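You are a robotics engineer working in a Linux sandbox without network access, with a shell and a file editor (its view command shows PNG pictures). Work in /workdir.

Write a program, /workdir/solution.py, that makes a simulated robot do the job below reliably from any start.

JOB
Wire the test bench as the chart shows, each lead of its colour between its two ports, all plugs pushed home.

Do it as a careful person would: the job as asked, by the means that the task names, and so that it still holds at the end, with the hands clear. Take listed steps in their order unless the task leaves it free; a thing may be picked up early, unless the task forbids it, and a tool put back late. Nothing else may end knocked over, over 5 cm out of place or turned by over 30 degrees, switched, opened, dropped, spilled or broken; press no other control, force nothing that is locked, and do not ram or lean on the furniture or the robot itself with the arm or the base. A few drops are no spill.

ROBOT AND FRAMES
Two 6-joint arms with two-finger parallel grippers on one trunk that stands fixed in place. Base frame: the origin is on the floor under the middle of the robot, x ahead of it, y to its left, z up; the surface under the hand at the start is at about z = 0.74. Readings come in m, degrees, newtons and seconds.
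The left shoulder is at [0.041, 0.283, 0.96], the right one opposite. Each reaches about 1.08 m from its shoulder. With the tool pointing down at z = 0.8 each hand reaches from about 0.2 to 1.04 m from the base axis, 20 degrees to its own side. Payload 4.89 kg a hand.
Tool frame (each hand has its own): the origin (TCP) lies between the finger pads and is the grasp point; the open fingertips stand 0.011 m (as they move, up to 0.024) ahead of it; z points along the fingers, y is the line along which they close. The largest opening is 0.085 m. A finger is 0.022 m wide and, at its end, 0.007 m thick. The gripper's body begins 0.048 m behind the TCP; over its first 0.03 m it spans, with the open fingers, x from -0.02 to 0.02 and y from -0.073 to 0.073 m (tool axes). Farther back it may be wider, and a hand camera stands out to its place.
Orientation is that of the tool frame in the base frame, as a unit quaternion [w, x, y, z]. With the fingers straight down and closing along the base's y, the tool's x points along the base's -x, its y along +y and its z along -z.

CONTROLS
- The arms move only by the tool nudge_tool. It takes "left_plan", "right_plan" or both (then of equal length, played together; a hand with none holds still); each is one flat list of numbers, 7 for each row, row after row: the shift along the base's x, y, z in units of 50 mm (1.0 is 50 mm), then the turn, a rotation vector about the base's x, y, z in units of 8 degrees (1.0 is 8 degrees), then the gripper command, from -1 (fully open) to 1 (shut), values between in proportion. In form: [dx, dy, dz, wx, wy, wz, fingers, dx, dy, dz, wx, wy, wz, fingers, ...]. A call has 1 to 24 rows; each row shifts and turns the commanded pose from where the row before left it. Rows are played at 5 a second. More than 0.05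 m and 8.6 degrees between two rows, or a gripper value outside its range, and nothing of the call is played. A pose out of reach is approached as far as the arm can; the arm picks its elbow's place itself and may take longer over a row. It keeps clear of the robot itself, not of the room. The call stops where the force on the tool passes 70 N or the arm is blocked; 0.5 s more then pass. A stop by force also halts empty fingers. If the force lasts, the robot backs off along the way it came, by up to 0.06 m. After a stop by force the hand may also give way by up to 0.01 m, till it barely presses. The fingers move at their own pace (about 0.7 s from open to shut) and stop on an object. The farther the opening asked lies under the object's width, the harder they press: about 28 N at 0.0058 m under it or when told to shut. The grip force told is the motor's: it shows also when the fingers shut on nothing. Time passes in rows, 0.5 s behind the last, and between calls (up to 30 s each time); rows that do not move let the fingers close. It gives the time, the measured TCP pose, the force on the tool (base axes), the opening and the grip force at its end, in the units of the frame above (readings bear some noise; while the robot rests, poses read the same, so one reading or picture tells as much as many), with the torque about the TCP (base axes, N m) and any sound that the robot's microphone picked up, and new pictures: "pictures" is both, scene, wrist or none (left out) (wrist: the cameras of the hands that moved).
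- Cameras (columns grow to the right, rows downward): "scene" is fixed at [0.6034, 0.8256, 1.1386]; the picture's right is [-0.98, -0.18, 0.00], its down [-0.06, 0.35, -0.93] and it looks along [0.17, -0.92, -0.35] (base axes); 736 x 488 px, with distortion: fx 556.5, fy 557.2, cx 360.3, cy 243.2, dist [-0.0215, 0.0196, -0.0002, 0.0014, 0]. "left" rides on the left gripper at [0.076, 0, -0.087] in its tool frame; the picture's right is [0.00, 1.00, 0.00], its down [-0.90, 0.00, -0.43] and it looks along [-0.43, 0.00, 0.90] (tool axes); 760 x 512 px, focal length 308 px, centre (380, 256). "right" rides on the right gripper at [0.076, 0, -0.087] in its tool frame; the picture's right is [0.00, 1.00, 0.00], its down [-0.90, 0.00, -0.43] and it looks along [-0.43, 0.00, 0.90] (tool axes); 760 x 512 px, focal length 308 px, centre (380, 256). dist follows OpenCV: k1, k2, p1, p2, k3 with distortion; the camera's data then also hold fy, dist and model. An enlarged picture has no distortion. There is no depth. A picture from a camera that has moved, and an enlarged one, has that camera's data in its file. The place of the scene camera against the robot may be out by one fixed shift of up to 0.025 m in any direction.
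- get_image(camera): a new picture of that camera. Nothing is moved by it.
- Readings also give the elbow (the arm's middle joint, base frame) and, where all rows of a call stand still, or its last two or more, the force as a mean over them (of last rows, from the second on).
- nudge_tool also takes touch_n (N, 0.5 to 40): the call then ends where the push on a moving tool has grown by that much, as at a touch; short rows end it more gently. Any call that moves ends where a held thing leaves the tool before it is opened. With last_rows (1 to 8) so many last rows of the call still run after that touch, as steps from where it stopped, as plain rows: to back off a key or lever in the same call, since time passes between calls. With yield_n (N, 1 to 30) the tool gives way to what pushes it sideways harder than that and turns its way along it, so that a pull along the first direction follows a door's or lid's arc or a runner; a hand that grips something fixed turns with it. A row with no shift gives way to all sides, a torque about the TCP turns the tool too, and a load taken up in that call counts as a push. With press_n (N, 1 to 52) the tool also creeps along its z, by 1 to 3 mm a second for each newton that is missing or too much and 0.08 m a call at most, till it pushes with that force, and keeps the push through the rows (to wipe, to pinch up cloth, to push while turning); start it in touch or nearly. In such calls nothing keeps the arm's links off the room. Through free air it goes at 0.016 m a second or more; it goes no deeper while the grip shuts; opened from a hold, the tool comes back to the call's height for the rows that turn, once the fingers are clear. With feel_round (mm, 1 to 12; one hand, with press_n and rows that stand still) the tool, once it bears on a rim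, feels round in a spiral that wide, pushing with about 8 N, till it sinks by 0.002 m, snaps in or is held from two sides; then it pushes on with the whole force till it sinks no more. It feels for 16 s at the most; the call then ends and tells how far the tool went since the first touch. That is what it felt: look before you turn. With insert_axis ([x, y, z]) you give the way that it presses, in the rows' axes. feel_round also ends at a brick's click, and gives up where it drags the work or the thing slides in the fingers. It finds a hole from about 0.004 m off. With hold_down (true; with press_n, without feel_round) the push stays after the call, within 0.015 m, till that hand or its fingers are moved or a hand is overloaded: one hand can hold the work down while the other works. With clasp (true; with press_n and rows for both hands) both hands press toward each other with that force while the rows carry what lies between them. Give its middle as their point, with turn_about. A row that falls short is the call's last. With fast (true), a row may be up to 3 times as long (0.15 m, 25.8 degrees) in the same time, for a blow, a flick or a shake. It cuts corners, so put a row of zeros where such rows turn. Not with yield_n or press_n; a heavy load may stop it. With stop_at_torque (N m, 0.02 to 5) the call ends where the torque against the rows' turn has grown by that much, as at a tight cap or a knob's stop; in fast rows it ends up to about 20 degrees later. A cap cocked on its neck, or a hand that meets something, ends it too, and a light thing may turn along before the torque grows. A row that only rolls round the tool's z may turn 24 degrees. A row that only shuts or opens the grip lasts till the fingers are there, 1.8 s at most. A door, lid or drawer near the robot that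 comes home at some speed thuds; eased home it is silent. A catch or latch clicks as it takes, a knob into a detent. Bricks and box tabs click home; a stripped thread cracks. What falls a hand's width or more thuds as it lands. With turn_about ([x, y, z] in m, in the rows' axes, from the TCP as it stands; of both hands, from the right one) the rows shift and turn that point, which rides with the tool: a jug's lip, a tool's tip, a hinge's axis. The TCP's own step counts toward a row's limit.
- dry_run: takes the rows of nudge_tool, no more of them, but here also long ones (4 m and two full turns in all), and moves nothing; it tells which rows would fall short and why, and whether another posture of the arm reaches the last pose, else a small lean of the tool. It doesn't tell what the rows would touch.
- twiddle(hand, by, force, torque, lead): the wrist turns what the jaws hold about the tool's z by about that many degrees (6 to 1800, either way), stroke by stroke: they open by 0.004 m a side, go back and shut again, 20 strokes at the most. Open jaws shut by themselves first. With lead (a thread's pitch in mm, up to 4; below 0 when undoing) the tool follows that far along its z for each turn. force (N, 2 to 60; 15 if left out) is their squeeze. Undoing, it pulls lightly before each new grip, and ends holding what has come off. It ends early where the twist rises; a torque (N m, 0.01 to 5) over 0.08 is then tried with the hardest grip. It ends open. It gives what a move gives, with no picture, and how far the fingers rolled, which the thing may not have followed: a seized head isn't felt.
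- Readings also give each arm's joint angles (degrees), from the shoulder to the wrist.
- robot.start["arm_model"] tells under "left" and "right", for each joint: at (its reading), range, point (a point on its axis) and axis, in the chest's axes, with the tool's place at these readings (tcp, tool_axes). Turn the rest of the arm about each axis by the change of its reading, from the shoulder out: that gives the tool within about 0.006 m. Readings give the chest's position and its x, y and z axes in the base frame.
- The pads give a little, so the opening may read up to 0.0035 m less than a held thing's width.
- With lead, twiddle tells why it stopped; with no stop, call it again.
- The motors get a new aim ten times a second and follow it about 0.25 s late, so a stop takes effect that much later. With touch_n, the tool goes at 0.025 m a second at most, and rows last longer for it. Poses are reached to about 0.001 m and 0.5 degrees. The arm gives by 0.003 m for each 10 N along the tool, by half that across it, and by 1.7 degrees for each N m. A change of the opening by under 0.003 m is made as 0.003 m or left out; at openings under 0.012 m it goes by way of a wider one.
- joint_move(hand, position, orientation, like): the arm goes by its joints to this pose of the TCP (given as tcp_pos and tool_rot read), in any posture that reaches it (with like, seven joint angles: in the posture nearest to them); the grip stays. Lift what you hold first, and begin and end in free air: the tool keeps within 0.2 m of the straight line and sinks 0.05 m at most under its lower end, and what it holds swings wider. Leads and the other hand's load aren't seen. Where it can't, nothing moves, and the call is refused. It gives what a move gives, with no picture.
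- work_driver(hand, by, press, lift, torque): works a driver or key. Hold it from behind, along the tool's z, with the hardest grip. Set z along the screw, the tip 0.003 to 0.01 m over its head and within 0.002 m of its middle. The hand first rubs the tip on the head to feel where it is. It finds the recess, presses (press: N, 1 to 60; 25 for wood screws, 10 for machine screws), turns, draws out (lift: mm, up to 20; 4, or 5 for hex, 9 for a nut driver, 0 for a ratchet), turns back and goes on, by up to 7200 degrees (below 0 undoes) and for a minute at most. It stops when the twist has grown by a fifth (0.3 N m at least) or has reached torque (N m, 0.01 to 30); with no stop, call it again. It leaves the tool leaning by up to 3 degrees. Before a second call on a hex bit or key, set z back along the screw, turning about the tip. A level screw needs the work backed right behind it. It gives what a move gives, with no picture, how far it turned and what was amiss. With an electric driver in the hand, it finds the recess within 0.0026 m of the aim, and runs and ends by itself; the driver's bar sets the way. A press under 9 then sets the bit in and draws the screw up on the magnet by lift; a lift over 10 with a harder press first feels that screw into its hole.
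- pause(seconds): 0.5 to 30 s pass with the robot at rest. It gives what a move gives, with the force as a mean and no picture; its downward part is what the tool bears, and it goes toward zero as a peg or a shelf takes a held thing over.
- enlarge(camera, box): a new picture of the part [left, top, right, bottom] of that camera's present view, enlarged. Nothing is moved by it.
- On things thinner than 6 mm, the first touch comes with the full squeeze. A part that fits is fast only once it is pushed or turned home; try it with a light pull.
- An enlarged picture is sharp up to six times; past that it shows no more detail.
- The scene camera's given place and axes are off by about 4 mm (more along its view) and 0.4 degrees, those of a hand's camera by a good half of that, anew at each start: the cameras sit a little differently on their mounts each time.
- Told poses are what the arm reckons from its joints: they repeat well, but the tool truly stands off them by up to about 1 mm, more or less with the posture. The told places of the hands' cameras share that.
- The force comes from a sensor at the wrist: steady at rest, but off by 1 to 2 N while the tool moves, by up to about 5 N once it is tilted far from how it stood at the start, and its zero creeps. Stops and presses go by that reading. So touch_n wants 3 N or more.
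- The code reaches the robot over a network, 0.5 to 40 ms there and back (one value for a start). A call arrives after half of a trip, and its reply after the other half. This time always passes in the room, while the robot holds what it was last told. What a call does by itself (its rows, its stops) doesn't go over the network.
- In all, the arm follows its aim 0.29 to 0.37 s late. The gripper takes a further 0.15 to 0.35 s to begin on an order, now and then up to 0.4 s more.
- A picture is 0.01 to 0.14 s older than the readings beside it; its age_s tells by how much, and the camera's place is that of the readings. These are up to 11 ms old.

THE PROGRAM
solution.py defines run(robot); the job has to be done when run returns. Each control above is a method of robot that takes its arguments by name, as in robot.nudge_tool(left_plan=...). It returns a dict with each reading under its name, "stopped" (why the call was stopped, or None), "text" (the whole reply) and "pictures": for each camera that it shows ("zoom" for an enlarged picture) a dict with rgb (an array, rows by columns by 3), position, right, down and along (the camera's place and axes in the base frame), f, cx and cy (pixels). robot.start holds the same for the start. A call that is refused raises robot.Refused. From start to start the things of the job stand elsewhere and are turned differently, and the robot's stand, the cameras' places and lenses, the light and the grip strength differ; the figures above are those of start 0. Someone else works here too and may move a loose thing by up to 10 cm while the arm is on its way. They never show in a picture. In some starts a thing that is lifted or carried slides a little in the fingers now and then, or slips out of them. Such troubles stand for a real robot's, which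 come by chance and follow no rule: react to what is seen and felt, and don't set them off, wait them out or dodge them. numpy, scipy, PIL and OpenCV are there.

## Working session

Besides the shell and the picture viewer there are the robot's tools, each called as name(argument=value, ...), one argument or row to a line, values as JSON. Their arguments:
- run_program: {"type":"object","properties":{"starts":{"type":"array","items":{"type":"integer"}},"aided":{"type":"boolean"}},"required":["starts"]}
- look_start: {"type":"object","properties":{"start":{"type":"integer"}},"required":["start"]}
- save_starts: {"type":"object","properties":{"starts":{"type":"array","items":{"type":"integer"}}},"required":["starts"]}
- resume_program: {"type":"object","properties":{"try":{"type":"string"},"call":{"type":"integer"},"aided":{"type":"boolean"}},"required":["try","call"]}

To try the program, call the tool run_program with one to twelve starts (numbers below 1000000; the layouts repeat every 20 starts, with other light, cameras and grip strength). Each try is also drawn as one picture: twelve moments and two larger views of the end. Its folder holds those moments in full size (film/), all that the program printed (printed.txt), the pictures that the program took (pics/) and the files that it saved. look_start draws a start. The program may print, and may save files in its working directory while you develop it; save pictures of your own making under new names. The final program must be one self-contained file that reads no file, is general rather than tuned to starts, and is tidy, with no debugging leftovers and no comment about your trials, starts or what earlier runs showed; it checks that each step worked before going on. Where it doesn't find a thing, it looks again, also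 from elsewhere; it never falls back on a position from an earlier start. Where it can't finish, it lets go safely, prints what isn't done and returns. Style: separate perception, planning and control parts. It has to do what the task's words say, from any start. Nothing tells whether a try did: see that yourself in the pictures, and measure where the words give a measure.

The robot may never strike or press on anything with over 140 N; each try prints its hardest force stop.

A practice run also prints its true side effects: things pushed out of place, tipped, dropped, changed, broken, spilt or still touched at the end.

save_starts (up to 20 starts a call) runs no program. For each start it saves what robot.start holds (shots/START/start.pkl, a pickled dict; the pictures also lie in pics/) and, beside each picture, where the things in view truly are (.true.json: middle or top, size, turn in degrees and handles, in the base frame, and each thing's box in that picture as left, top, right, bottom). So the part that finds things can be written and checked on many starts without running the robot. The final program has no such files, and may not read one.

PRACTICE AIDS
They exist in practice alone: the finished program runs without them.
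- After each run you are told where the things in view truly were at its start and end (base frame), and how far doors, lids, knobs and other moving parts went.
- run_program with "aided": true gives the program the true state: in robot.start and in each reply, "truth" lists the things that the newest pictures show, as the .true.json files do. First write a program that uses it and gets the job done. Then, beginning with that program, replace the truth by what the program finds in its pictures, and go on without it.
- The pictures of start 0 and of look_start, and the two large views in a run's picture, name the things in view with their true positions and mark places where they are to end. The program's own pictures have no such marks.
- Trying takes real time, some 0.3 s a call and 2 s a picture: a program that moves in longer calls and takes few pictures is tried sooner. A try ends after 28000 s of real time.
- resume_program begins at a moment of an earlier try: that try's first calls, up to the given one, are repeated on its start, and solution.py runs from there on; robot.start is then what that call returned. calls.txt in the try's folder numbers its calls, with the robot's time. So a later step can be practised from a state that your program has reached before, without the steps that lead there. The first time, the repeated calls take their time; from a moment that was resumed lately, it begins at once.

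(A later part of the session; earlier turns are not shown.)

```bash
cd /workdir; cat src/00_parts.py src/55_plan.py
```

```text
"""Wire the test bench: four charging leads and four test leads, sixteen plugs.

The program surveys the bench with the hand cameras, reads from the chart which phone
belongs to which hub port, and then wires one lead after the other.  A lead is lifted
clear of the rest by one plug and laid down again so that its other end lies free; each
plug is measured in the fingers, lined up with its port and pushed until it snaps home.

All places are in the bench frame: x toward the devices, y along them to the left, z up
from the table top.  Lengths are in metres, angles in degrees.
"""
import itertools
import re
from dataclasses import dataclass, field, replace

import cv2
import numpy as np
from scipy import ndimage, optimize
from scipy.spatial.transform import Rotation


# ======================================================================================
# What is known of the parts and the robot
# ======================================================================================

@dataclass(frozen=True)
class PlugType:
    """A plug's body and metal tip.  Its frame: origin at the body's front, x along the tip."""
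    name: str
    length: float
    width: float
    height: float
    tip_length: float
    tip_width: float
    tip_height: float


WIDE = PlugType("wide", 0.024, 0.016, 0.008, 0.009, 0.012, 0.0045)
NARROW = PlugType("narrow", 0.022, 0.012, 0.0065, 0.0065, 0.00825, 0.0025)
TEST = PlugType("test", 0.026, 0.010, 0.009, 0.014, 0.0035, 0.0035)

SLEEVE_LENGTH = 0.009       # the strain relief behind a plug's body
CABLE_LENGTH = 0.295        # from sleeve to sleeve
LEAD_SPAN = 0.345           # of a stretched lead, from one plug's front to the other's middle
EDGE_RADIUS = 0.0015        # of a plug's body
PORT_PLAY = 0.0006          # between a tip and its hole, and also the width of the hole's rim
SOCKET_RING = 0.0075        # radius of the coloured ring round a test socket
PORT_HEIGHT = 0.040
DEVICE_HEIGHT = 0.061
PHONE_HEIGHT = 0.047
ROW_ENDS = (0.048, 0.032)   # how far the devices reach beyond the first and the last port
TABLE_HEIGHT = 0.74
WORKING_DEPTH = 0.28        # roughly, from the table's front edge to the devices

# Colours as they show beside a table top of colour TABLE_RGB.
TABLE_RGB = np.array([125.0, 157.0, 183.0])
LEAD_RGB = {"white": (235, 232, 232), "red": (200, 55, 52), "black": (42, 40, 43),
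            "yellow": (220, 178, 62), "blue": (45, 85, 175)}
PHONE_RGB = {"red": (200, 55, 52), "yellow": (220, 178, 55), "green": (55, 150, 75),
             "pink": (228, 150, 185)}
# Weights of the logarithms of red, green and blue in which a part stands out from the table.
CONTRASTS = {"white": (1, 0, -1), "red": (1, 0, -1), "yellow": (1, 0, -1), "metal": (1, 0, -1),
             "blue": (-1, 0, 0), "black": (0, 0, -1)}
TEST_COLOURS = ("red", "black", "yellow", "blue")

# The gripper, in the tool frame.
FULL_OPENING = 0.085
PAD_HALF_WIDTH = 0.011
PAD_THICKNESS = 0.0072
PAD_CORNER = 0.0052
TIP_REACH = 0.0243          # of nearly shut fingertips, ahead of the TCP
OPEN_TIP_REACH = 0.011
PIVOT_SETBACK = 0.018       # of the middle of the pads' hold behind a plug's front
CAMERA_PLACE = np.array([0.076, 0.0, -0.087])
CAMERA_AXES = np.array([[0.0, 1.0, 0.0], [-0.902, 0.0, -0.431], [-0.431, 0.0, 0.902]])
CAMERA_SIZE = (760, 512)
CAMERA_FOCAL = 308.5
CLEAR_ROWS = 296            # picture rows above the open fingers
ARM_GIVE = 0.0003           # metres for each newton
PARKING_PLACE = np.array([0.40, 0.33, 1.06])    # of the idle left hand, in the base frame


class Setback(Exception):
    """A step did not work; the hand is to let go and the job to go on from a fresh look."""


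# ======================================================================================
# Geometry
# ======================================================================================

FORWARD, LEFT, UP = np.eye(3)


def unit(vectors):
    return vectors / np.linalg.norm(vectors, axis=-1, keepdims=True)


def wrap(angle):
    return (angle + 180.0) % 360.0 - 180.0


def heading(yaw):
    """The level unit vector(s) of that yaw."""
    radians = np.radians(yaw)
    return np.stack([np.cos(radians), np.sin(radians), np.zeros_like(radians)], axis=-1)


def yaw_of(vector):
    return float(np.degrees(np.arctan2(vector[1], vector[0])))


def turned(yaw, pitch=0.0, roll=0.0):
    """Axes (columns) turned by yaw, rolled about the new x, then pitched nose down."""
    return Rotation.from_euler("ZXY", [yaw, roll, pitch], degrees=True).as_matrix()


@dataclass(frozen=True)
class Pose:
    """A place of the TCP.  The fingers lean by `tilt` toward `yaw`, with the camera behind."""
    position: np.ndarray
    yaw: float = 0.0
    tilt: float = 0.0
    roll: float = 0.0

    @property
    def axes(self):
        return turned(self.yaw, 180.0 - self.tilt, self.roll)

    def shifted(self, shift):
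        return replace(self, position=self.position + shift)

    def at_height(self, z):
        return replace(self, position=np.array([*self.position[:2], z]))

    def toward(self, other, share):
        def mix(a, b):
            return a + (b - a) * share
        return Pose(mix(self.position, other.position), mix(self.yaw, other.yaw),
                    mix(self.tilt, other.tilt), mix(self.roll, other.roll))


def placing(tool_point, place, yaw=0.0, tilt=0.0, roll=0.0):
    """The pose that brings a point of the tool to that place."""
    pose = Pose(np.asarray(place, float), yaw, tilt, roll)
    return pose.shifted(-pose.axes @ tool_point)


class Frame:
    """The bench frame, as seen from the robot's base frame."""

    def __init__(self, yaw):
        self.yaw = yaw
        self.axes = turned(yaw)

    def vector(self, base_vector):
        return np.asarray(base_vector, float) @ self.axes

    def point(self, base_point):
        return self.vector(base_point) - TABLE_HEIGHT * UP

    def to_base(self, vector):
        return self.axes @ vector


@dataclass(eq=False)
class Port:
    """A socket on a device's face, and whether a plug is home in it."""
    kind: PlugType
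    position: np.ndarray
    rgb: np.ndarray
    score: float
    name: str = ""
    filled: bool = False

    def ahead(self, distance):
        """The point that far in front of the port."""
        return self.position - distance * FORWARD

    @property
    def cable_end(self):
        """Where the cable leaves a plug that is home here."""
        return self.ahead(self.kind.length + SLEEVE_LENGTH)


@dataclass(eq=False)
class Link:
    """One line of the chart.

    While only one end is home, `landing` is where the other plug was laid, and `strangers`
    are the plugs of other leads that lay about before.
    """
    colour: str
    ports: tuple
    landing: np.ndarray = None
    strangers: list = field(default_factory=list)

    @property
    def open_ports(self):
        return [port for port in self.ports if not port.filled]

    def other(self, port):
        return self.ports[port is self.ports[0]]

    def covers(self, points, margin=0.0):
        """Whether any of these points of the table lies under the loop that the wired lead makes."""
        low, high = sorted(port.position[1] for port in self.ports)
        depth = 0.43 * np.sqrt(CABLE_LENGTH ** 2 - (high - low) ** 2)
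        return bool(np.any((points[..., 0] > self.ports[0].cable_end[0] - depth - margin)
                           & (np.abs(points[..., 1] - (low + high) / 2) < (high - low) / 2 + 0.01 + margin)))

    def __str__(self):
        return f"{self.colour} lead from {self.ports[0].name} to {self.ports[1].name}"


@dataclass
class Bench:
    """The table's front edge and ends, and the row of devices.  A wall adjoins the right end."""
    front: float
    right: float
    left: float
    face: float
    ports: list = field(default_factory=list)
    links: list = field(default_factory=list)

    @property
    def middle(self):
        return (self.left + self.right) / 2

    def edge_distance(self, points):
        """How far these points lie inside the table's open edges."""
        return np.minimum(points[..., 0] - self.front, self.left - points[..., 1])

    def in_row(self, points, margin=0.0):
        """Whether these points lie on or over the row of devices, or within that margin of it."""
        ends = [port.position[1] for port in self.ports]
        return ((points[..., 0] > self.face - margin) & (points[..., 1] < max(ends) + ROW_ENDS[0] + margin)
                & (points[..., 1] > min(ends) - ROW_ENDS[1] - margin))


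@dataclass(eq=False)
class Plug:
    """A plug that lies on the table; `position` is the middle of its body."""
    colour: str
    kind: PlugType
    position: np.ndarray
    yaw: float
    score: float

    def point(self, along):
        """The point of its axis that far ahead of the body's front."""
        return self.position + heading(self.yaw) * (self.kind.length / 2 + along)

    @property
    def cable_end(self):
        return self.point(-self.kind.length - SLEEVE_LENGTH)

    def matches(self, other, distance, angle):
        return (self.colour == other.colour and abs(wrap(self.yaw - other.yaw)) < angle
                and np.linalg.norm(self.position - other.position) < distance)


@dataclass(eq=False)
class Lead:
    """A loose lead, by the one or two plugs that were found of it."""
    plugs: list

    @property
    def line(self):
        """Points along the lead, taken as straight."""
        first, last = self.plugs[0], self.plugs[-1]
        return np.linspace(first.position, first.point(-LEAD_SPAN) if first is last else last.position, 18)


@dataclass
class Hold:
    """A plug in the fingers: its front in the tool frame, and the tool's tilt that makes it level."""
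    colour: str
    kind: PlugType
    front: np.ndarray
    tilt: float

    def pose_at(self, port, standoff, roll=0.0):
        """The pose that lines the plug up with a port, with its tip that far in front of it."""
        return placing(self.tip, port.ahead(standoff), 0.0, self.tilt, roll)

    @property
    def axis(self):
        return turned(0.0, self.tilt - 180.0) @ FORWARD

    @property
    def tip(self):
        return self.front + self.kind.tip_length * self.axis

    @property
    def protrusion(self):
        """How far the plug's body stands out ahead of the fingertips."""
        return (self.front - (-PAD_HALF_WIDTH, 0.0, TIP_REACH)) @ self.axis
# ======================================================================================
# Planning: which plug goes where, and how
# ======================================================================================

GRASP_TILT = 20.0           # leaves plug and port in the camera's view between the fingers
UPRIGHT_TILT = 4.0          # keeps the camera over the devices
RAKE_TILT = 15.0
RAKE_OPENING = 0.004
GRASP_SETBACK = 0.0238      # of the fingertips' lowest corner behind a plug's front
GRASP_PLAY = 0.008          # of the opening over a plug's width
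TRAVEL_HEIGHT = 0.13
SETTING_HEIGHT = 0.018      # from which a plug is lowered to the table by feel
HANG_HEIGHT = 0.40          # at which a lead hangs clear of everything
FAR_STANDOFF = 0.090        # at which the camera sees a held plug against the table
NEAR_STANDOFF = 0.020
MOST_CROWDING = 0.06        # of the fingers' places beside a plug that is to be grasped
LAYING_RADIUS = 0.345       # of the hand's arc round the tip of the free plug, so that the cable never buckles
LANDING_RADIUS = 0.29       # of a free plug round the port that holds its lead's other end


def fingertip_pose(point, yaw, tilt):
    """The pose that sets the lowest corner of the fingertips on the table at that point."""
    return placing(np.array([PAD_HALF_WIDTH, 0.0, TIP_REACH]), [*point[:2], 0.0], yaw, tilt)


def grasp_pose(plug, tilt=GRASP_TILT):
    return fingertip_pose(plug.point(-GRASP_SETBACK), plug.yaw, tilt)


def close_look_pose(plug):
    """Over a plug, with the camera looking steeply at it."""
    return grasp_pose(plug).shifted(0.10 * UP + 0.04 * heading(plug.yaw))


def hold_of(plug, grasp):
    """How a plug sits in fingers that shut on it with their tips on the table."""
    front = (plug.point(0.0) - grasp.position) @ grasp.axes
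    return Hold(plug.colour, plug.kind, front * (1.0, 0.0, 1.0), grasp.tilt)


def usual_hold(kind):
    plug = Plug("", kind, kind.height / 2 * UP, 0.0, 0.0)
    return hold_of(plug, grasp_pose(plug))


def hand_points(opening):
    """Points on the gripper and its camera, in the tool frame."""
    rises = np.array([0.0, 0.012, 0.025, 0.037, 0.039, 0.047, 0.055, 0.063, 0.072, 0.09])
    widths = opening / 2 + np.interp(rises, [0.0, 0.037, 0.039, 0.09], [0.0075, 0.010, 0.023, 0.054])
    depths = np.interp(rises, [0.037, 0.06], [PAD_HALF_WIDTH, 0.02])
    fingers = [(x * depth, y * width, TIP_REACH - rise) for rise, width, depth in zip(rises, widths, depths)
               for x in (-1, 0, 1) for y in (-1, -0.6, 0.6, 1)]
    return np.array(fingers + list(itertools.product((0.06, 0.08, 0.098), (-0.02, 0.0, 0.02), [-0.058])))


@dataclass
class Plugging:
    """A plug's way into its port, from the table or, with no `plug`, out of that same port.

    For a lead's first plug, `landing` is where the other one comes to lie.
    """
    arm: object
    plug: Plug
    link: Link
    port: Port
    roll: float
    paths: list
    landing: np.ndarray = None


@dataclass
class Clearing:
    """A lead is lifted by one plug and laid out elsewhere.  If `rough`, cables may lie beside that plug."""
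    arm: object
    plug: Plug
    paths: list
    rough: bool


@dataclass
class Raking:
    """The shut fingers go down behind a lead at `start` and draw it away from the devices."""
    arm: object
    plug: Plug
    start: Pose
    end: Pose


class Planner:
    """Chooses arms, grasps and paths on the surveyed bench."""

    def __init__(self, bench, arms):
        self.bench, self.arms = bench, arms
        self.tried = []

    def tries_near(self, place):
        """How often the fingers have gone for something at that place in vain."""
        return sum(np.linalg.norm((place - other)[:2]) < 0.012 for other in self.tried)

    # ---- the hand's way

    def viewpoint(self, eye, tilt, slack, preferred):
        """The arm and pose that bring a camera to that place, or within `slack` of it along y."""
        options = []
        for arm in self.arms:
            for shift in sorted(np.linspace(-slack, slack, 13), key=abs):
                pose = placing(CAMERA_PLACE, eye + shift * LEFT, 0.0, tilt)
                if arm.kinematics.allows(pose, self.bench):
                    options.append((abs(shift) + slack / 2 * (arm is not preferred), arm, pose))
                    break
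        if not options:
            raise Setback("no arm reaches a place to look from")
        return min(options, key=lambda option: option[0])[1:]

    def route(self, arm, start, goal):
        """The poses that lead from one pose to another over everything on the table."""
        first, last = (pose.at_height(max(pose.position[2], TRAVEL_HEIGHT)) for pose in (start, goal))
        for spare in (0.0, 0.25, 0.33, 0.42):
            inner = [replace(pose, position=np.array([min(pose.position[0], self.bench.face - spare / 2),
                                                      max(pose.position[1], self.bench.right + spare),
                                                      pose.position[2]])) for pose in (first, last)]
            route = [first, *inner, last] if spare else [first, last]
            if arm.kinematics.allows_path(route, self.bench):
                return route + [goal]
        return [first, last, goal]

    def hand_is_clear(self, pose, opening, margin=0.005):
        """Whether the hand can come down to that pose past the devices and the plugs in them."""
        points = pose.position + hand_points(opening) @ pose.axes.T
        places = np.array([port.position[1] for port in self.bench.ports])
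        tops = np.array([PHONE_HEIGHT if port.kind is NARROW else DEVICE_HEIGHT for port in self.bench.ports])
        near = np.abs(points[:, 1:2] - places) < np.abs(points[:, 1:2] - places).min(1, keepdims=True) + 0.025
        blocked = self.bench.in_row(points, margin) & (points[:, 2] < (near * tops).max(1) + 0.003)
        for port in self.bench.ports:
            if port.filled:
                blocked |= ((points[:, 0] > port.cable_end[0] - 0.012) & (points[:, 2] < PORT_HEIGHT + 0.008)
                            & (np.abs(points[:, 1] - port.position[1]) < port.kind.width / 2 + 0.005))
        return not blocked.any()

    def has_room(self, plug, tilt=GRASP_TILT):
        return (self.hand_is_clear(grasp_pose(plug, tilt), plug.kind.width + GRASP_PLAY)
                and self.bench.edge_distance(plug.point(-GRASP_SETBACK)) > 0.002)

    def lies_free(self, scan, plug, tilt=GRASP_TILT, rough=False):
        return ((rough or scan.crowding(plug) < MOST_CROWDING) and self.tries_near(plug.position) < 2 + 2 * rough
                and self.has_room(plug, tilt))

    def can_grasp(self, arm, plug, tilt=GRASP_TILT):
        return all(arm.kinematics.allows(pose, self.bench) for pose in (grasp_pose(plug, tilt), close_look_pose(plug)))

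    def roll_for(self, arm, port):
        """The least roll about a round pin with which an arm serves a port, or None if it cannot."""
        hold = usual_hold(port.kind)
        for roll in (0.0, -12.0, -20.0, -27.0, -34.0) if port.kind is TEST else (0.0,):
            if all(arm.kinematics.allows(hold.pose_at(port, standoff, roll), self.bench)
                   for standoff in (FAR_STANDOFF, -port.kind.tip_length - 0.004)):
                return roll
        return None

    def servers(self, port):
        """The arms that serve a port, each with its roll, the handiest first."""
        rolls = [(arm, self.roll_for(arm, port)) for arm in self.arms]
        return sorted((pair for pair in rolls if pair[1] is not None),
                      key=lambda pair: (-pair[1], np.linalg.norm(port.position - pair[0].kinematics.points[0])))

    # ---- laying a lead out

    def hang_pose(self, arm, pose, slack):
        """That pose, or one a little lower and within `slack` of it, that the arm reaches; or None."""
        inward = unit((arm.kinematics.points[0] - pose.position) * (1.0, 1.0, 0.0))
        for nearer, lower in itertools.product(np.arange(0.0, slack + 0.001, 0.025), (0.0, 0.015, 0.03)):
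            near = pose.shifted(nearer * inward - lower * UP)
            if arm.kinematics.allows(near, self.bench):
                return near
        return None

    def laying(self, arm, start, landing, goal):
        """Two paths: one lifts a lead clear from the hold at `start`, one lays it from `landing` toward `goal`.

        Returns None if the arm cannot follow them.
        """
        way = unit((goal.position - landing) * (1.0, 1.0, 0.0))
        middle = start.position - 0.12 * heading(start.yaw)
        top = self.hang_pose(arm, Pose(np.clip(
            middle, (self.bench.front + 0.08, self.bench.right + 0.33, HANG_HEIGHT),
            (self.bench.front + 0.16, self.bench.left - 0.12, HANG_HEIGHT)), start.yaw, start.tilt), 0.2)
        for drag, lean in ((0.015, 0.0), (0.015, -18.0), (0.015, 18.0), (0.05, 0.0)) if top else ():
            tip = landing - (0.018 + drag) * way
            arc = [Pose(tip + (LAYING_RADIUS + 0.003 * count) * (np.cos(angle) * way + np.sin(angle) * UP),
                        yaw_of(way), start.tilt, lean * max(1.0 - count / 3, 0.0))
                   for count, angle in enumerate(np.radians([71.0, 60.0, 48.0, 36.0, 25.0, 16.0]))]
            hang = self.hang_pose(arm, arc[0].shifted(0.045 * UP), 0.0)
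            paths = [start.shifted(0.07 * UP), top, hang], [*arc, goal]
            if hang and arm.kinematics.allows_path(paths[0] + paths[1], self.bench):
                return paths
        return None

    def landing_cost(self, scan, plug):
        """How bad a place this is for a plug that lands only roughly where it should."""
        overhang = 0.045 - self.bench.edge_distance(plug.position + 0.055 * heading(plug.yaw))
        if overhang > 0.03 or not self.has_room(plug):
            return np.inf
        return 4.0 * scan.clutter_at(plug.position) + 15.0 * max(overhang, 0.0) + 0.3 * self.tries_near(plug.position)

    def landings(self, scan, link, port):
        """The best places for the free plug of a lead whose other end goes into `port`, each with its cost."""
        other, options = link.other(port), []
        servers = self.servers(other)
        for yaw in np.sign(other.position[1] - port.position[1]) * np.arange(101.0, 132.0, 5.0):
            plug = Plug(link.colour, other.kind, port.cable_end * (1, 1, 0) + LANDING_RADIUS * heading(yaw), yaw, 1.0)
            cost = self.landing_cost(scan, plug) + 0.004 * abs(abs(yaw) - 120.0)
            if cost < np.inf and any(self.can_grasp(arm, plug) for arm, _ in servers):
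                options.append((cost, plug.position))
        return sorted(options, key=lambda option: option[0])

    # ---- plugging in

    def traps(self, link, lead):
        """Whether a link's loop would keep a lead from being taken.

        A test lead can be drawn out by an end that lies free, but under a phone's loop a lead drags the phone.
        """
        loops = [other for other in self.bench.links if other is link or not other.open_ports]
        return link.covers(lead.line) and (link.colour == "white" or not any(
            self.has_room(plug) and not any(loop.covers(plug.position, 0.02) for loop in loops) for plug in lead.plugs))

    def first_plug(self, scan, leads, links, harmless=False):
        """The best plan for starting one of these leads, or None; if `harmless`, its loop is to trap no other.

        A phone's plug is never the first, since it cannot be drawn out again without dragging the phone.
        """
        options = []
        for link, port in ((link, port) for link in links for port in link.ports if port.kind is not NARROW):
            for lead in leads:
                covered = [other for other in leads if other is not lead and link.covers(other.line)]
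                plugs = [plug for plug in lead.plugs if (plug.colour, plug.kind) == (link.colour, port.kind)
                         and self.lies_free(scan, plug)]
                if harmless and any(self.traps(link, other) for other in covered):
                    continue
                for (cost, landing), plug in itertools.product(plugs and self.landings(scan, link, port), plugs):
                    cost += (0.3 * len(covered) - 4.0 * lead.line[:, 0].mean() + 10.0 * scan.crowding(plug)
                             + 0.5 * (1.0 - plug.score + self.tries_near(plug.position)) - 0.3 * len(lead.plugs))
                    options.append((cost, plug, link, port, landing))
        for _, plug, link, port, landing in sorted(options, key=lambda option: option[0]):
            for arm, roll in self.servers(port):
                goal = usual_hold(port.kind).pose_at(port, FAR_STANDOFF, roll)
                paths = self.can_grasp(arm, plug) and self.laying(arm, grasp_pose(plug), landing, goal)
                if paths:
                    return Plugging(arm, plug, link, port, roll, paths, landing)
        return None

    def fresh_start(self, scan, link):
        """A plan that draws a half-wired lead's plug out, lays the lead anew and plugs it in again; or None."""
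        port = link.other(*link.open_ports)
        servers = [] if port.kind is NARROW else self.servers(port)
        for (_, landing), (arm, roll) in itertools.product(self.landings(scan, link, port), servers):
            start, goal = (usual_hold(port.kind).pose_at(port, standoff, roll) for standoff in (0.03, FAR_STANDOFF))
            paths = self.laying(arm, start, landing, goal)
            if paths:
                return Plugging(arm, None, link, port, roll, paths, landing)
        return None

    def second_plug(self, plug, link):
        """The plan for finishing a lead with this plug, or None."""
        port, = link.open_ports
        for arm, roll in self.servers(port):
            goal = usual_hold(port.kind).pose_at(port, FAR_STANDOFF, roll)
            path = [grasp_pose(plug).shifted(0.06 * UP), goal.shifted(0.025 * UP), goal]
            if self.can_grasp(arm, plug) and arm.kinematics.allows_path(path, self.bench):
                return Plugging(arm, plug, link, port, roll, [path])
        return None

    # ---- getting leads out of the way

    def resting_places(self, scan, plug, lead):
        """Where a lead that is held by this plug can be laid clear of all loops, best first.

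        Each place is the two plugs as they will lie, the held one first.
        """
        bench, options = self.bench, []
        others = np.array([other.position for other in scan.plugs if other not in lead.plugs]).reshape(-1, 1, 3)
        for x, y, yaw in itertools.product(bench.front + np.arange(0.04, 0.15, 0.015),
                                           np.arange(bench.right + 0.12, bench.left - 0.03, 0.04),
                                           (-100.0, -90.0, -80.0, 80.0, 90.0, 100.0)):
            held = replace(plug, position=np.array([x, y, 0.0]), yaw=yaw)
            free = Plug(plug.colour, {WIDE: NARROW, NARROW: WIDE, TEST: TEST}[plug.kind],
                        held.point(-LEAD_SPAN), -yaw, 1.0)
            line = Lead([held, free]).line
            if (free.position[1] < bench.right + 0.12 or not scan.shows(line + 0.03 * heading(yaw))
                    or not scan.shows(free.point(0.04)) or any(link.covers(line, 0.02) for link in bench.links)):
                continue
            gaps = np.linalg.norm(others - line, axis=-1).min(1)
            cost = (self.landing_cost(scan, free) + 3.0 * scan.clutter_at(held.position)
                    + 4.0 * np.mean([scan.clutter_at(point) for point in line])
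                    + 15.0 * (0.045 - gaps).clip(0).sum() + 0.3 * np.linalg.norm(line.mean(0) - lead.line.mean(0)))
            if cost < np.inf:
                options.append((cost, [held, free]))
        return [place for _, place in sorted(options, key=lambda option: option[0])]

    def clearing(self, scan, leads, links, rough=False):
        """A plan that lays one of these leads where it is in no loop's way and can be started; or None."""
        options = [(10.0 * scan.crowding(plug) - lead.line[:, 0].mean() + 0.02 * (plug.kind is NARROW)
                    + self.tries_near(plug.position), plug, lead) for lead in leads for plug in lead.plugs
                   if self.lies_free(scan, plug, UPRIGHT_TILT, rough)]
        for _, plug, lead in sorted(options, key=lambda option: option[0]):
            arms = [arm for arm in self.arms if self.can_grasp(arm, plug, UPRIGHT_TILT)]
            for (held, free), arm in itertools.product(self.resting_places(scan, plug, lead)[:40], arms):
                goal = grasp_pose(held, UPRIGHT_TILT).shifted(SETTING_HEIGHT * UP)
                paths = self.laying(arm, grasp_pose(plug, UPRIGHT_TILT), free.position, goal)
                if paths and self.first_plug(scan, [Lead([held, free])], links):
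                    return Clearing(arm, plug, paths, rough)
        return None

    def raking(self, scan, leads):
        """A plan that draws a plug of these leads away from the devices where it is too near for the hand."""
        options = []
        for plug in (plug for lead in leads for plug in lead.plugs):
            if plug.position[0] < self.bench.face - 0.075 or self.has_room(plug) or self.tries_near(plug.position) > 2:
                continue
            for point in (plug.position, *scan.course(plug, 0.15)):
                along = np.linalg.norm(point - plug.position)
                behind = point[0] + (0.006 if along else plug.kind.width / 2 + 0.004)
                corner = np.array([min(behind, self.bench.face - 0.027), point[1], 0.0])
                stroke = self.bench.face - 0.075 - along / 3 - corner[0]
                under = scan.taken_share(corner + (0.001, -0.011, 0.0), corner + (0.022, 0.011, 0.0))
                swept = scan.taken_share(corner + (stroke - 0.025, -0.03, 0.0), corner + (-0.018, 0.03, 0.0))
                start = fingertip_pose(corner, 0.0, RAKE_TILT)
                if stroke < -0.005 and self.hand_is_clear(start, RAKE_OPENING, margin=0.003):
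                    options.append((100.0 * (behind - corner[0]) + 3.0 * along + 3.0 * under + 3.0 * swept
                                    + 0.5 * self.tries_near(start.position), start, stroke, plug))
        for _, start, stroke, plug in sorted(options, key=lambda option: option[0]):
            end = start.shifted(stroke * FORWARD)
            for arm in self.arms:
                if arm.kinematics.allows_path([start.at_height(TRAVEL_HEIGHT), start, end], self.bench):
                    return Raking(arm, plug, start, end)
        return None

    def toward_start(self, scan, leads, links, tidy):
        """The next move toward starting one of these leads, or None.

        If `tidy`, leads that a loop would trap are got out of the way first.
        """
        in_the_way = [lead for lead in leads if tidy and any(self.traps(link, lead) for link in links)]
        return (self.first_plug(scan, leads, links, harmless=True) or self.clearing(scan, in_the_way, links)
                or self.raking(scan, in_the_way) or self.first_plug(scan, leads, links)
                or self.clearing(scan, leads, links) or self.raking(scan, leads)
                or self.clearing(scan, leads, links, rough=True))
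```

```bash
cd /workdir; cat src/70_job.py
```

```text
# ======================================================================================
# Control: handling plugs and leads
# ======================================================================================

TOUCH_FORCE = 4.0
PUSH_FORCE = 21.0
REGRIP = np.array([-0.003, 0.0, -0.002])
CLOSE_STANDOFF = 0.005      # of a plug's tip from its port when the push begins


class Handler:
    """Carries out the planner's plans with the rig's working arm."""

    def __init__(self, rig):
        self.rig = rig

    @property
    def arm(self):
        return self.rig.arm

    # ---- taking and leaving

    def look_closely(self, plug, rough):
        """The plug as it lies now, from a close view."""
        self.rig.go(close_look_pose(plug))
        scan = Scan([self.arm.zoom_at(plug.position, 2.8)], self.rig.bench,
                    plug.position - 0.05, plug.position + 0.05, 0.0003)
        seen = next((seen for seen in scan.plugs if seen.matches(plug, 0.012, 25.0)), None)
        if seen is None:
            raise Setback("the plug no longer lies where it was seen")
        if scan.crowding(seen) > MOST_CROWDING and not rough:
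            raise Setback("something lies in the fingers' way")
        return seen

    def touch_down(self, pose):
        """Lower the fingertips until they touch.  Tells whether that was on the bare table."""
        arm = self.arm
        arm.move(pose.shifted(0.03 * UP), pose.shifted(0.013 * UP), stride=0.025)
        if not arm.feel(pose.position - 0.007 * UP - arm.position, TOUCH_FORCE):
            raise Setback("the table was not felt")
        height = arm.position[2] - pose.position[2]
        if height > (0.0015 if arm.felt_heights else 0.0022):
            return False
        arm.felt_heights.append(height + arm.level)
        arm.shift(0.0008 * UP)
        return True

    def grips(self, kind):
        """Whether the fingers are shut on the sides of such a part."""
        widths = (kind.width, kind.height) if kind is TEST else (kind.width,)
        return self.arm.holds and any(abs(self.arm.gap - width) < 0.0009 for width in widths)

    def grasp(self, plug, tilt=GRASP_TILT, rough=False):
        arm, tried = self.arm, self.rig.planner.tried
        tried.append(plug.position)
        arm.opening = plug.kind.width + GRASP_PLAY
        plug = self.look_closely(plug, rough)
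        if not self.touch_down(grasp_pose(plug, tilt)) and not rough:
            raise Setback("the fingers came down on something")
        arm.set_opening(0.0)
        if not self.grips(plug.kind):
            self.let_go()
            raise Setback("the fingers did not get a proper hold")
        tried.pop()
        return hold_of(plug, arm.pose)

    def grasp_in(self, port, roll):
        """Take the plug in a port.  Tells whether it is still there."""
        arm, pose = self.arm, usual_hold(port.kind).pose_at(port, -port.kind.tip_length, roll)
        arm.opening = port.kind.width + GRASP_PLAY
        self.rig.go(pose.shifted(-0.06 * pose.axes[:, 2]))
        arm.move(pose, stride=0.012)
        arm.set_opening(0.0)
        port.filled = self.grips(port.kind)
        if not port.filled:
            self.let_go()
        return port.filled

    def draw_out(self, plan):
        if not self.grasp_in(plan.port, plan.roll):
            raise Setback(f"the plug has left {plan.port.name}")
        self.arm.shift(-0.04 * FORWARD, stride=0.002)
        if not self.arm.heard("pop") and not self.grips(plan.port.kind):
            raise Setback(f"the plug stayed in {plan.port.name}")
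        plan.port.filled = False
        return replace(usual_hold(plan.port.kind), colour=plan.link.colour)

    def carry(self, paths):
        """Follow these paths, and let the lead come to rest after each."""
        for path in paths:
            self.arm.move(*path, stride=0.03, rest=3)

    def let_go(self):
        """Open the fingers if they are shut, and draw them back."""
        arm = self.arm
        if arm.opening == 0.0:
            arm.set_opening(arm.gap + GRASP_PLAY)
        if arm.position[2] < TRAVEL_HEIGHT:
            arm.shift(-0.06 * arm.axes[:, 2], stride=0.025)

    def put_down(self):
        """Lower what the fingers hold the last bit of the way to the table, and leave it there."""
        self.arm.feel((0.002 - SETTING_HEIGHT) * UP, TOUCH_FORCE, stride=0.003)
        self.let_go()

    def make_safe(self):
        """After a setback: lay down whatever is in the fingers, and clear the table."""
        arm, bench = self.arm, self.rig.bench
        if not arm.holds:
            return self.let_go()
        place = np.clip(arm.position, (bench.front + 0.08, bench.right + 0.15, 0.05),
                        (bench.face - 0.16, bench.left - 0.08, HANG_HEIGHT))
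        arm.move(replace(arm.pose, position=place),
                 fingertip_pose(place, arm.pose.yaw, arm.pose.tilt).shifted(SETTING_HEIGHT * UP), stride=0.02)
        return self.put_down()

    # ---- plugging in

    def inspect(self, hold, port, roll):
        """How the plug sits in the fingers, seen in front of its port against the table."""
        arm = self.arm
        for standoff, aside in ((0.0, 0.0), (0.015, 0.015), (0.015, -0.015)):
            if standoff:
                arm.move(hold.pose_at(port, FAR_STANDOFF + standoff, roll).shifted(aside * LEFT), stride=0.02)
            if not self.grips(hold.kind):
                raise Setback("the plug has turned in the fingers or left them")
            seen, share = measure_hold(arm.zoom((380, 305), 5.0), arm.position, arm.axes, hold, arm.gap)
            if share > 0.5:
                break
        else:
            raise Setback("the plug does not show clearly in the fingers")
        if not 4.0 < seen.tilt < 36.0 or seen.protrusion < -0.002:
            raise Setback("the plug sits badly in the fingers")
        return seen

    def tip_offset(self, hold, port):
        """Where the held plug's tip is, counted from the port."""
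        return self.arm.position + self.arm.axes @ hold.tip - port.position

    def aim(self, hold, port, roll):
        """Line the tip up with the port, just in front of it.  Returns where the port was seen from."""
        arm = self.arm
        for reach, standoff in ((0.006, NEAR_STANDOFF), (0.003, 0.009)):
            view = arm.zoom_at(port.position, 5.0)
            position, clearness = locate_port(view, port, reach)
            if clearness > 0.5:
                port.position = position
            if standoff == NEAR_STANDOFF:
                arm.move(hold.pose_at(port, standoff + 0.02, roll), hold.pose_at(port, standoff, roll), stride=0.02)
            else:
                arm.shift(-standoff * FORWARD - self.tip_offset(hold, port))
        arm.shift(-CLOSE_STANDOFF * FORWARD - self.tip_offset(hold, port))
        return view.eye

    def push(self, distance):
        """Push toward the devices, by that distance at most.  Tells whether a plug snapped home."""
        arm = self.arm
        arm.heard("snap")
        arm.feel((distance + ARM_GIVE * PUSH_FORCE + 0.004) * FORWARD, PUSH_FORCE, stride=0.0013)
        if arm.force[0] < -5.0:
            arm.shift(ARM_GIVE * arm.force[0] * FORWARD)
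        return bool(arm.heard("snap"))

    def push_again(self, kind):
        """Take a plug that is most of the way in farther back, where the fingers cannot hinder it, and push."""
        arm = self.arm
        arm.set_opening(arm.gap + 0.005)
        arm.shift(REGRIP)
        arm.set_opening(0.0)
        if not self.grips(kind):
            raise Setback("the plug did not stay in its port")
        return self.push(0.004)

    def insert(self, hold, port, roll):
        """Push the held plug home.  The port's place is corrected by what is seen and felt of it."""
        arm, depth = self.arm, port.kind.tip_length
        for _ in range(5):
            hold = self.inspect(hold, port, roll)
            eye = self.aim(hold, port, roll)
            snapped = self.push(CLOSE_STANDOFF + depth)
            reached = self.tip_offset(hold, port)[0]
            if snapped or reached > depth / 2:
                # A plug snaps a little before it is fully home, so it is pushed again in any case.
                if self.push_again(port.kind) or snapped:
                    return
                hold = replace(hold, front=hold.front - REGRIP @ arm.axes)
            else:
                # The tip has felt the face, so the port lies where its line of sight meets that.
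                height = along_ray(eye, port.position, 0, port.position[0] + reached)[2]
                port.position = along_ray(eye, port.position, 2, np.clip(height, PORT_HEIGHT - 0.003,
                                                                         PORT_HEIGHT + 0.003))
            arm.shift(-(reached + NEAR_STANDOFF) * FORWARD, stride=0.005)
            arm.heard("pop")
            arm.move(hold.pose_at(port, FAR_STANDOFF, roll), stride=0.02)
        raise Setback(f"the plug did not go into {port.name}")

    def plug_in(self, plan):
        self.rig.use(plan.arm)
        hold = self.grasp(plan.plug) if plan.plug else self.draw_out(plan)
        self.carry(plan.paths)
        target = replace(plan.port)
        self.insert(hold, target, plan.roll)
        plan.port.position[1], plan.port.filled = target.position[1], True
        self.let_go()

    def press(self, port):
        """Push the plug in a port once more.  Tells whether it had come loose or out."""
        arm, roll = self.rig.planner.servers(port)[0]
        self.rig.use(arm)
        loose = not self.grasp_in(port, roll) or self.push(port.kind.tip_length / 2)
        self.let_go()
        return loose

    # ---- getting leads out of the way

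    def clear(self, plan):
        self.rig.use(plan.arm)
        self.grasp(plan.plug, UPRIGHT_TILT, plan.rough)
        self.carry(plan.paths)
        self.put_down()

    def rake(self, plan):
        arm = self.rig.use(plan.arm)
        self.rig.planner.tried += [plan.plug.position, plan.start.position]
        arm.opening = RAKE_OPENING
        self.rig.go(plan.start.at_height(TRAVEL_HEIGHT))
        arm.move(plan.start.shifted(0.05 * UP), stride=0.025)
        if not self.touch_down(plan.start):
            arm.shift(-0.0006 * UP)
        arm.shift(plan.end.position - plan.start.position, stride=0.008)
        arm.shift(0.005 * FORWARD + 0.002 * UP)
        self.let_go()


# ======================================================================================
# Control: the job
# ======================================================================================

MOST_STEPS = 50             # for each group of four leads
MOST_TIDYING = 9            # of those steps, the ones that get leads out from under the loops to come
VIEW_SHIFTS = (0.0, 0.12, -0.12, 0.0, 0.28, -0.28)


class Job:
    """Wires the bench: first the test leads, then the charging leads."""

    def __init__(self, robot):
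        self.rig = Rig(robot)
        self.planner, self.handler = self.rig.planner, Handler(self.rig)
        self.misses = self.tidyings = 0

    def scan(self, y):
        """The table round that place, seen from another side after each look that led to nothing."""
        return self.rig.scan(y + VIEW_SHIFTS[self.misses % len(VIEW_SHIFTS)])

    def carry_out(self, plan):
        if not plan:
            self.misses += 1
            raise Setback("no plug was found that can be taken")
        self.misses = 0
        self.tidyings += not isinstance(plan, Plugging)
        {Plugging: self.handler.plug_in, Clearing: self.handler.clear, Raking: self.handler.rake}[type(plan)](plan)

    def start_lead(self, links, middle):
        scan = self.scan(middle)
        leads = scan.leads([link.colour for link in links])
        plan = self.planner.toward_start(scan, leads, links, tidy=self.tidyings < MOST_TIDYING)
        if isinstance(plan, Plugging):
            own = next(lead for lead in leads if plan.plug in lead.plugs)
            plan.link.landing = plan.landing
            plan.link.strangers = [plug for plug in scan.plugs if plug not in own.plugs]
        self.carry_out(plan)

    def finish_lead(self, link):
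        planner, home = self.planner, link.other(*link.open_ports)
        scan = self.scan((home.position[1] + link.landing[1]) / 2)
        plug = scan.loose_end(link)
        plan = plug and planner.lies_free(scan, plug) and planner.second_plug(plug, link)
        if not plan and (plug or self.misses):
            planner.tried.append(link.landing)
            plan = planner.fresh_start(scan, link)
            link.landing = plan.landing if plan else link.landing
        self.carry_out(plan or plug and planner.raking(scan, [Lead([plug])]))

    def pops_heard(self):
        return sum(arm.heard("pop") for arm in self.rig.arms)

    def recheck(self, pops):
        """Look which plugs have come out; feel for more while that does not account for the pops heard."""
        filled = [port for port in self.rig.bench.ports if port.filled]
        for port in self.rig.empty_among(filled):
            port.filled, pops = False, pops - 1
        for port in filled:
            if port.filled and pops > 0:
                pops -= self.handler.press(port)

    def step(self, links):
        pops = self.pops_heard()
        started = [link for link in self.rig.bench.links if len(link.open_ports) == 1]
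        if pops:
            self.recheck(pops)
        elif started:
            self.finish_lead(started[self.misses // 2 % len(started)])
        else:
            self.start_lead([link for link in links if link.open_ports],
                            np.mean([port.position[1] for link in links for port in link.ports]))

    def attempt(self, action, *arguments):
        """Carry out an action, and after a setback get the hand empty and clear of the table."""
        for _ in range(4):
            try:
                action(*arguments)
                return
            except Setback as setback:
                print(f"Setback: {setback}.")
                action, arguments = self.handler.make_safe, ()

    def wire(self, links):
        self.misses = self.tidyings = 0
        for _ in range(MOST_STEPS):
            if self.misses < 2 * len(VIEW_SHIFTS) and any(link.open_ports for link in links):
                self.attempt(self.step, links)

    def run(self):
        """Do the job.  Returns the chart's lines that are not wired."""
        self.rig.survey()
        links = self.rig.bench.links
        for _ in range(3):
            self.wire([link for link in links if link.colour != "white"])
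            self.wire([link for link in links if link.colour == "white"])
            self.attempt(self.recheck, self.pops_heard())
            if not any(link.open_ports for link in links):
                break
        self.attempt(self.rig.park, self.rig.arm)
        return [link for link in links if link.open_ports]


def run(robot):
    try:
        unwired = Job(robot).run()
    except Setback as setback:
        print(f"The bench is not wired: {setback}.")
        return
    for link in unwired:
        print(f"Not done: the {link}.")
    if not unwired:
        print("All eight leads are wired as the chart shows.")
```

```bash
cd /workdir; cat src/60_arm.py; cat dev/story.sh
```

```text
# ======================================================================================
# Control: the arms
# ======================================================================================

def straight_steps(way, stride):
    count = int(np.linalg.norm(way) / stride) + 1
    return [(way / count, np.zeros(3))] * count


class Arm:
    """One arm with its gripper and camera."""

    def __init__(self, robot, side, frame):
        self.robot, self.side, self.reply = robot, side, robot.start
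        self.opening = FULL_OPENING
        self.mount_error = np.zeros(4)
        self.felt_heights, self.sounds = [], []
        self.set_frame(frame)

    def set_frame(self, frame):
        self.frame, self.kinematics = frame, Kinematics(self.robot.start, self.side, frame)

    def reading(self, name):
        return self.reply[f"{self.side}_{name}"]

    @property
    def level(self):
        """The height at which this arm's readings put the table top."""
        return float(np.median(self.felt_heights)) if self.felt_heights else 0.0

    @property
    def position(self):
        return self.frame.point(self.reading("tcp_pos")) - self.level * UP

    @property
    def axes(self):
        w, *xyz = self.reading("tool_rot")
        return self.frame.axes.T @ Rotation.from_quat([*xyz, w]).as_matrix()

    @property
    def pose(self):
        yaw, roll, pitch = Rotation.from_matrix(self.axes).as_euler("ZXY", degrees=True)
        return self.kinematics.unwound(Pose(self.position, yaw, wrap(180.0 - pitch), roll))

    @property
    def force(self):
        return self.frame.vector(self.reading("contact_force"))

    @property
    def gap(self):
        return self.reading("finger_gap")

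    @property
    def holds(self):
        return self.opening == 0.0 and self.gap > 0.0015

    def heard(self, sound):
        """How often that sound came since it was last asked for."""
        count = self.sounds.count(sound)
        self.sounds = [other for other in self.sounds if other != sound]
        return count

    def play(self, steps, rest=0, **options):
        """Play (shift, turn) steps and then so many rows at rest.  Tells whether all ran."""
        grip = float(1.0 - 2.0 * self.opening / FULL_OPENING)
        rows = [[*self.frame.to_base(shift) / 0.05, *self.frame.to_base(turn) / 8.0, grip]
                for shift, turn in steps + [(np.zeros(3), np.zeros(3))] * rest]
        for first in range(0, len(rows), 24):
            plan = [float(value) for row in rows[first:first + 24] for value in row]
            self.reply = self.robot.nudge_tool(**{f"{self.side}_plan": plan}, **options)
            for sounds in re.findall("heard: (.*)", self.reply["text"]):
                self.sounds += re.findall("[a-z]+", sounds)
            if "left the tool" in (self.reply["stopped"] or ""):
                raise Setback("the lead slipped out of the fingers")
            if self.reply["stopped"]:
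                return False
        return True

    def steps(self, poses, stride):
        """The steps that lead from the present pose through these."""
        steps, last = [], self.pose
        for goal in map(self.kinematics.unwound, poses):
            angle = abs(goal.yaw - last.yaw) + np.hypot(goal.tilt - last.tilt, goal.roll - last.roll)
            count = int(np.ceil(max(np.linalg.norm(goal.position - last.position) / stride, angle / 7.5)))
            stations = [last.toward(goal, share) for share in np.linspace(0.0, 1.0, count + 1)]
            steps += [(b.position - a.position,
                       Rotation.from_matrix(b.axes @ a.axes.T).as_rotvec(degrees=True))
                      for a, b in zip(stations, stations[1:])]
            last = goal
        return steps

    def move(self, *poses, stride=0.045, rest=1):
        if not self.play(self.steps(poses, stride), rest):
            raise Setback(f"the {self.side} arm was stopped: {self.reply['stopped']}")

    def shift(self, way, stride=0.02):
        """Move by that vector without any turn."""
        if not self.play(straight_steps(way, stride), rest=1):
            raise Setback(f"the {self.side} arm was stopped: {self.reply['stopped']}")

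    def feel(self, way, force, stride=0.002):
        """Move along that vector until the push has grown by that force.  Tells whether it did."""
        return not self.play(straight_steps(way, stride), touch_n=force)

    def set_opening(self, opening):
        self.opening = opening
        self.play([], rest=2)

    def view_of(self, reply, clear_rows=None):
        picture, = reply["pictures"].values()
        return View(picture, self.frame, clear_rows).corrected(self.axes @ self.mount_error[:3] - self.level * UP,
                                                               self.axes[:, 2] * self.mount_error[3])

    def look(self):
        return self.view_of(self.robot.get_image(camera=self.side), CLEAR_ROWS)

    def zoom(self, middle, factor):
        """An enlarged view round that pixel."""
        half = np.array(CAMERA_SIZE) / (2 * factor)
        middle = np.clip(middle, half, CAMERA_SIZE - half)
        box = [int(round(value)) for value in (*middle - half, *middle + half)]
        return self.view_of(self.robot.enlarge(camera=self.side, box=box))

    def zoom_at(self, point, factor):
        local = CAMERA_AXES @ ((point - self.position) @ self.axes - CAMERA_PLACE)
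        return self.zoom(np.array(CAMERA_SIZE) / 2 + CAMERA_FOCAL * local[:2] / local[2], factor)


class Rig:
    """Both arms at the bench.  One works while the other is parked."""

    def __init__(self, robot):
        self.arms = [Arm(robot, side, Frame(0.0)) for side in ("left", "right")]
        self.arm = None
        pictures = [robot.start["pictures"][arm.side] for arm in self.arms]
        self.frame = Frame(self.find_table(robot, pictures))
        for arm in self.arms:
            arm.set_frame(self.frame)
        self.bench, _ = measure_bench([View(picture, self.frame, CLEAR_ROWS) for picture in pictures])
        self.planner = Planner(self.bench, self.arms)

    def find_table(self, robot, pictures):
        """The yaw of the table's front edge.  Any further pictures that it takes are added to these."""
        for _ in range(3):
            yaw = find_front_edge([View(picture, Frame(0.0), CLEAR_ROWS) for picture in pictures])
            if yaw is not None:
                return yaw
            for arm in self.arms:
                arm.move(replace(arm.pose, tilt=arm.pose.tilt + 10.0).shifted(0.04 * (UP - FORWARD)))
                pictures += robot.get_image(camera=arm.side)["pictures"].values()
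        raise Setback("the table's front edge was not found")

    def go(self, goal):
        self.arm.move(*self.planner.route(self.arm, self.arm.pose, goal))

    def park(self, arm):
        place = PARKING_PLACE * (1.0, 1.0 if arm.side == "left" else -1.0, 1.0)
        arm.move(*self.planner.route(arm, arm.pose, Pose(self.frame.point(place), -self.frame.yaw)))

    def use(self, arm):
        """Go on with this arm; the other one gets out of its way."""
        if arm is not self.arm:
            self.park(next(other for other in self.arms if other is not arm))
            self.arm = arm
            if not arm.mount_error.any():
                self.calibrate()
        return arm

    def calibrate(self):
        """Measure how the camera sits, with the open fingers against the bare table."""
        arm, bench = self.arm, self.bench
        own = np.clip(arm.position[1], bench.right + 0.3, bench.left - 0.15)
        fits = []
        for shift in (0.0, 0.06, -0.06):
            self.go(placing(CAMERA_PLACE, [bench.front - 0.02, own + shift, 0.21]))
            fits.append(measure_mount(arm.zoom((380, 345), 2.5), arm.position, arm.axes, arm.gap))
            if fits[-1][1] > 0.75:
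                break
        arm.mount_error = max(fits, key=lambda fit: fit[1])[0]

    def look_from(self, eye, tilt, slack):
        arm, pose = self.planner.viewpoint(np.array(eye), tilt, slack, self.arm)
        self.use(arm).opening = FULL_OPENING
        self.go(pose)
        return arm

    def overlook(self, y):
        y = np.clip(y, self.bench.right + 0.2, self.bench.left - 0.1)
        return self.look_from([self.bench.front + 0.02, y, 0.40], 6.0, 0.18)

    def face_ports(self, y, height):
        return self.look_from([self.bench.face - 0.21, y, height], 18.0, 0.24)

    def scan(self, y):
        arm, bench = self.overlook(y), self.bench
        views = [arm.zoom((column, 160), 1.9) for column in (200, 560)]
        y = views[0].eye[1]
        return Scan(views, bench, (bench.front, max(y - 0.45, bench.right)),
                    (bench.face + 0.04, min(y + 0.45, bench.left)), 0.0006)

    def survey_table(self):
        views = []
        for _ in range(3):
            views += [self.overlook(y).look() for y in (self.bench.left - 0.28, self.bench.right + 0.28)]
            self.bench, whole = measure_bench(views)
            self.planner.bench = self.bench
            if whole:
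                return
        raise Setback("the ends of the table and the row of devices were not found")

    def survey_ports(self):
        bench, sightings = self.bench, []
        for height, margin in ((0.24, 0.13), (0.20, 0.06), (0.28, 0.10)):
            for y in np.linspace(bench.left - margin, bench.right + margin, 7):
                view = self.face_ports(y, height).zoom_at(np.array([bench.face, y, PORT_HEIGHT]), 3.8)
                sightings += find_ports(view, bench)
            bench.ports = settle_ports(sightings)
            if [sum(port.kind is kind for port in bench.ports) for kind in (WIDE, NARROW, TEST)] == [4, 4, 8]:
                bench.face = float(np.median([port.position[0] for port in bench.ports]))
                return
        raise Setback("not all sixteen ports were found")

    def survey_chart(self):
        """The phones' colours in the order of the hub's ports."""
        bench = self.bench
        for shift, height in ((0.1, 0.33), (-0.1, 0.30), (0.3, 0.33), (0.0, 0.38), (-0.25, 0.33)):
            arm = self.look_from([bench.front + 0.05, bench.middle + shift, height], 47.0, 0.2)
            for column in (380, 190, 570):
                colours = read_chart(arm.zoom((column, 190), 2.0))
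                if colours:
                    return colours
        raise Setback("the chart could not be read")

    def survey(self):
        """Find the ports, and the chart's lines between them."""
        self.survey_table()
        self.survey_ports()
        self.bench.links = chart_links(self.bench.ports, self.survey_chart())

    def empty_among(self, ports):
        """Those of these ports whose holes show from two places."""
        for height, aside in ((0.24, 0.0), (0.19, 0.03)):
            empty, arm = [], None
            for port in ports:
                y = port.position[1]
                if arm is None or abs(arm.position[1] - y) > 0.11:
                    arm = self.face_ports(y + aside - 0.07, height)
                if locate_port(arm.zoom_at(port.position, 6.0), port, 0.004)[1] > 0.6:
                    empty.append(port)
            ports = empty
        return ports
#!/bin/bash
# story.sh run [from] [count]: compact story of a try
grep -E 'PUSH.*False|SETBACK|>> |<< empty|Traceback|heard: .*(pop|thud)|REC [0-9]+ scan' runs/$1/log.txt | grep -v make_safe | awk '/REC/{p=$3; next} {printf "[%s] %s\n", p, $0; p=""}' | sed -E 's/ +/ /g; s/plug_in //; s/ roll 0//; s/ landing None//; s/!! SETBACK/!!/; s/ rough False//; s/white //' | cut -c1-130 | awk '{k=$0; sub(/^[^ ]* [0-9]+ /,"",k); if(k==prev){n++}else{if(n)print "   x" n+1; n=0; print}; prev=k}' | tail -n +${2:-1} | head -${3:-200}
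```

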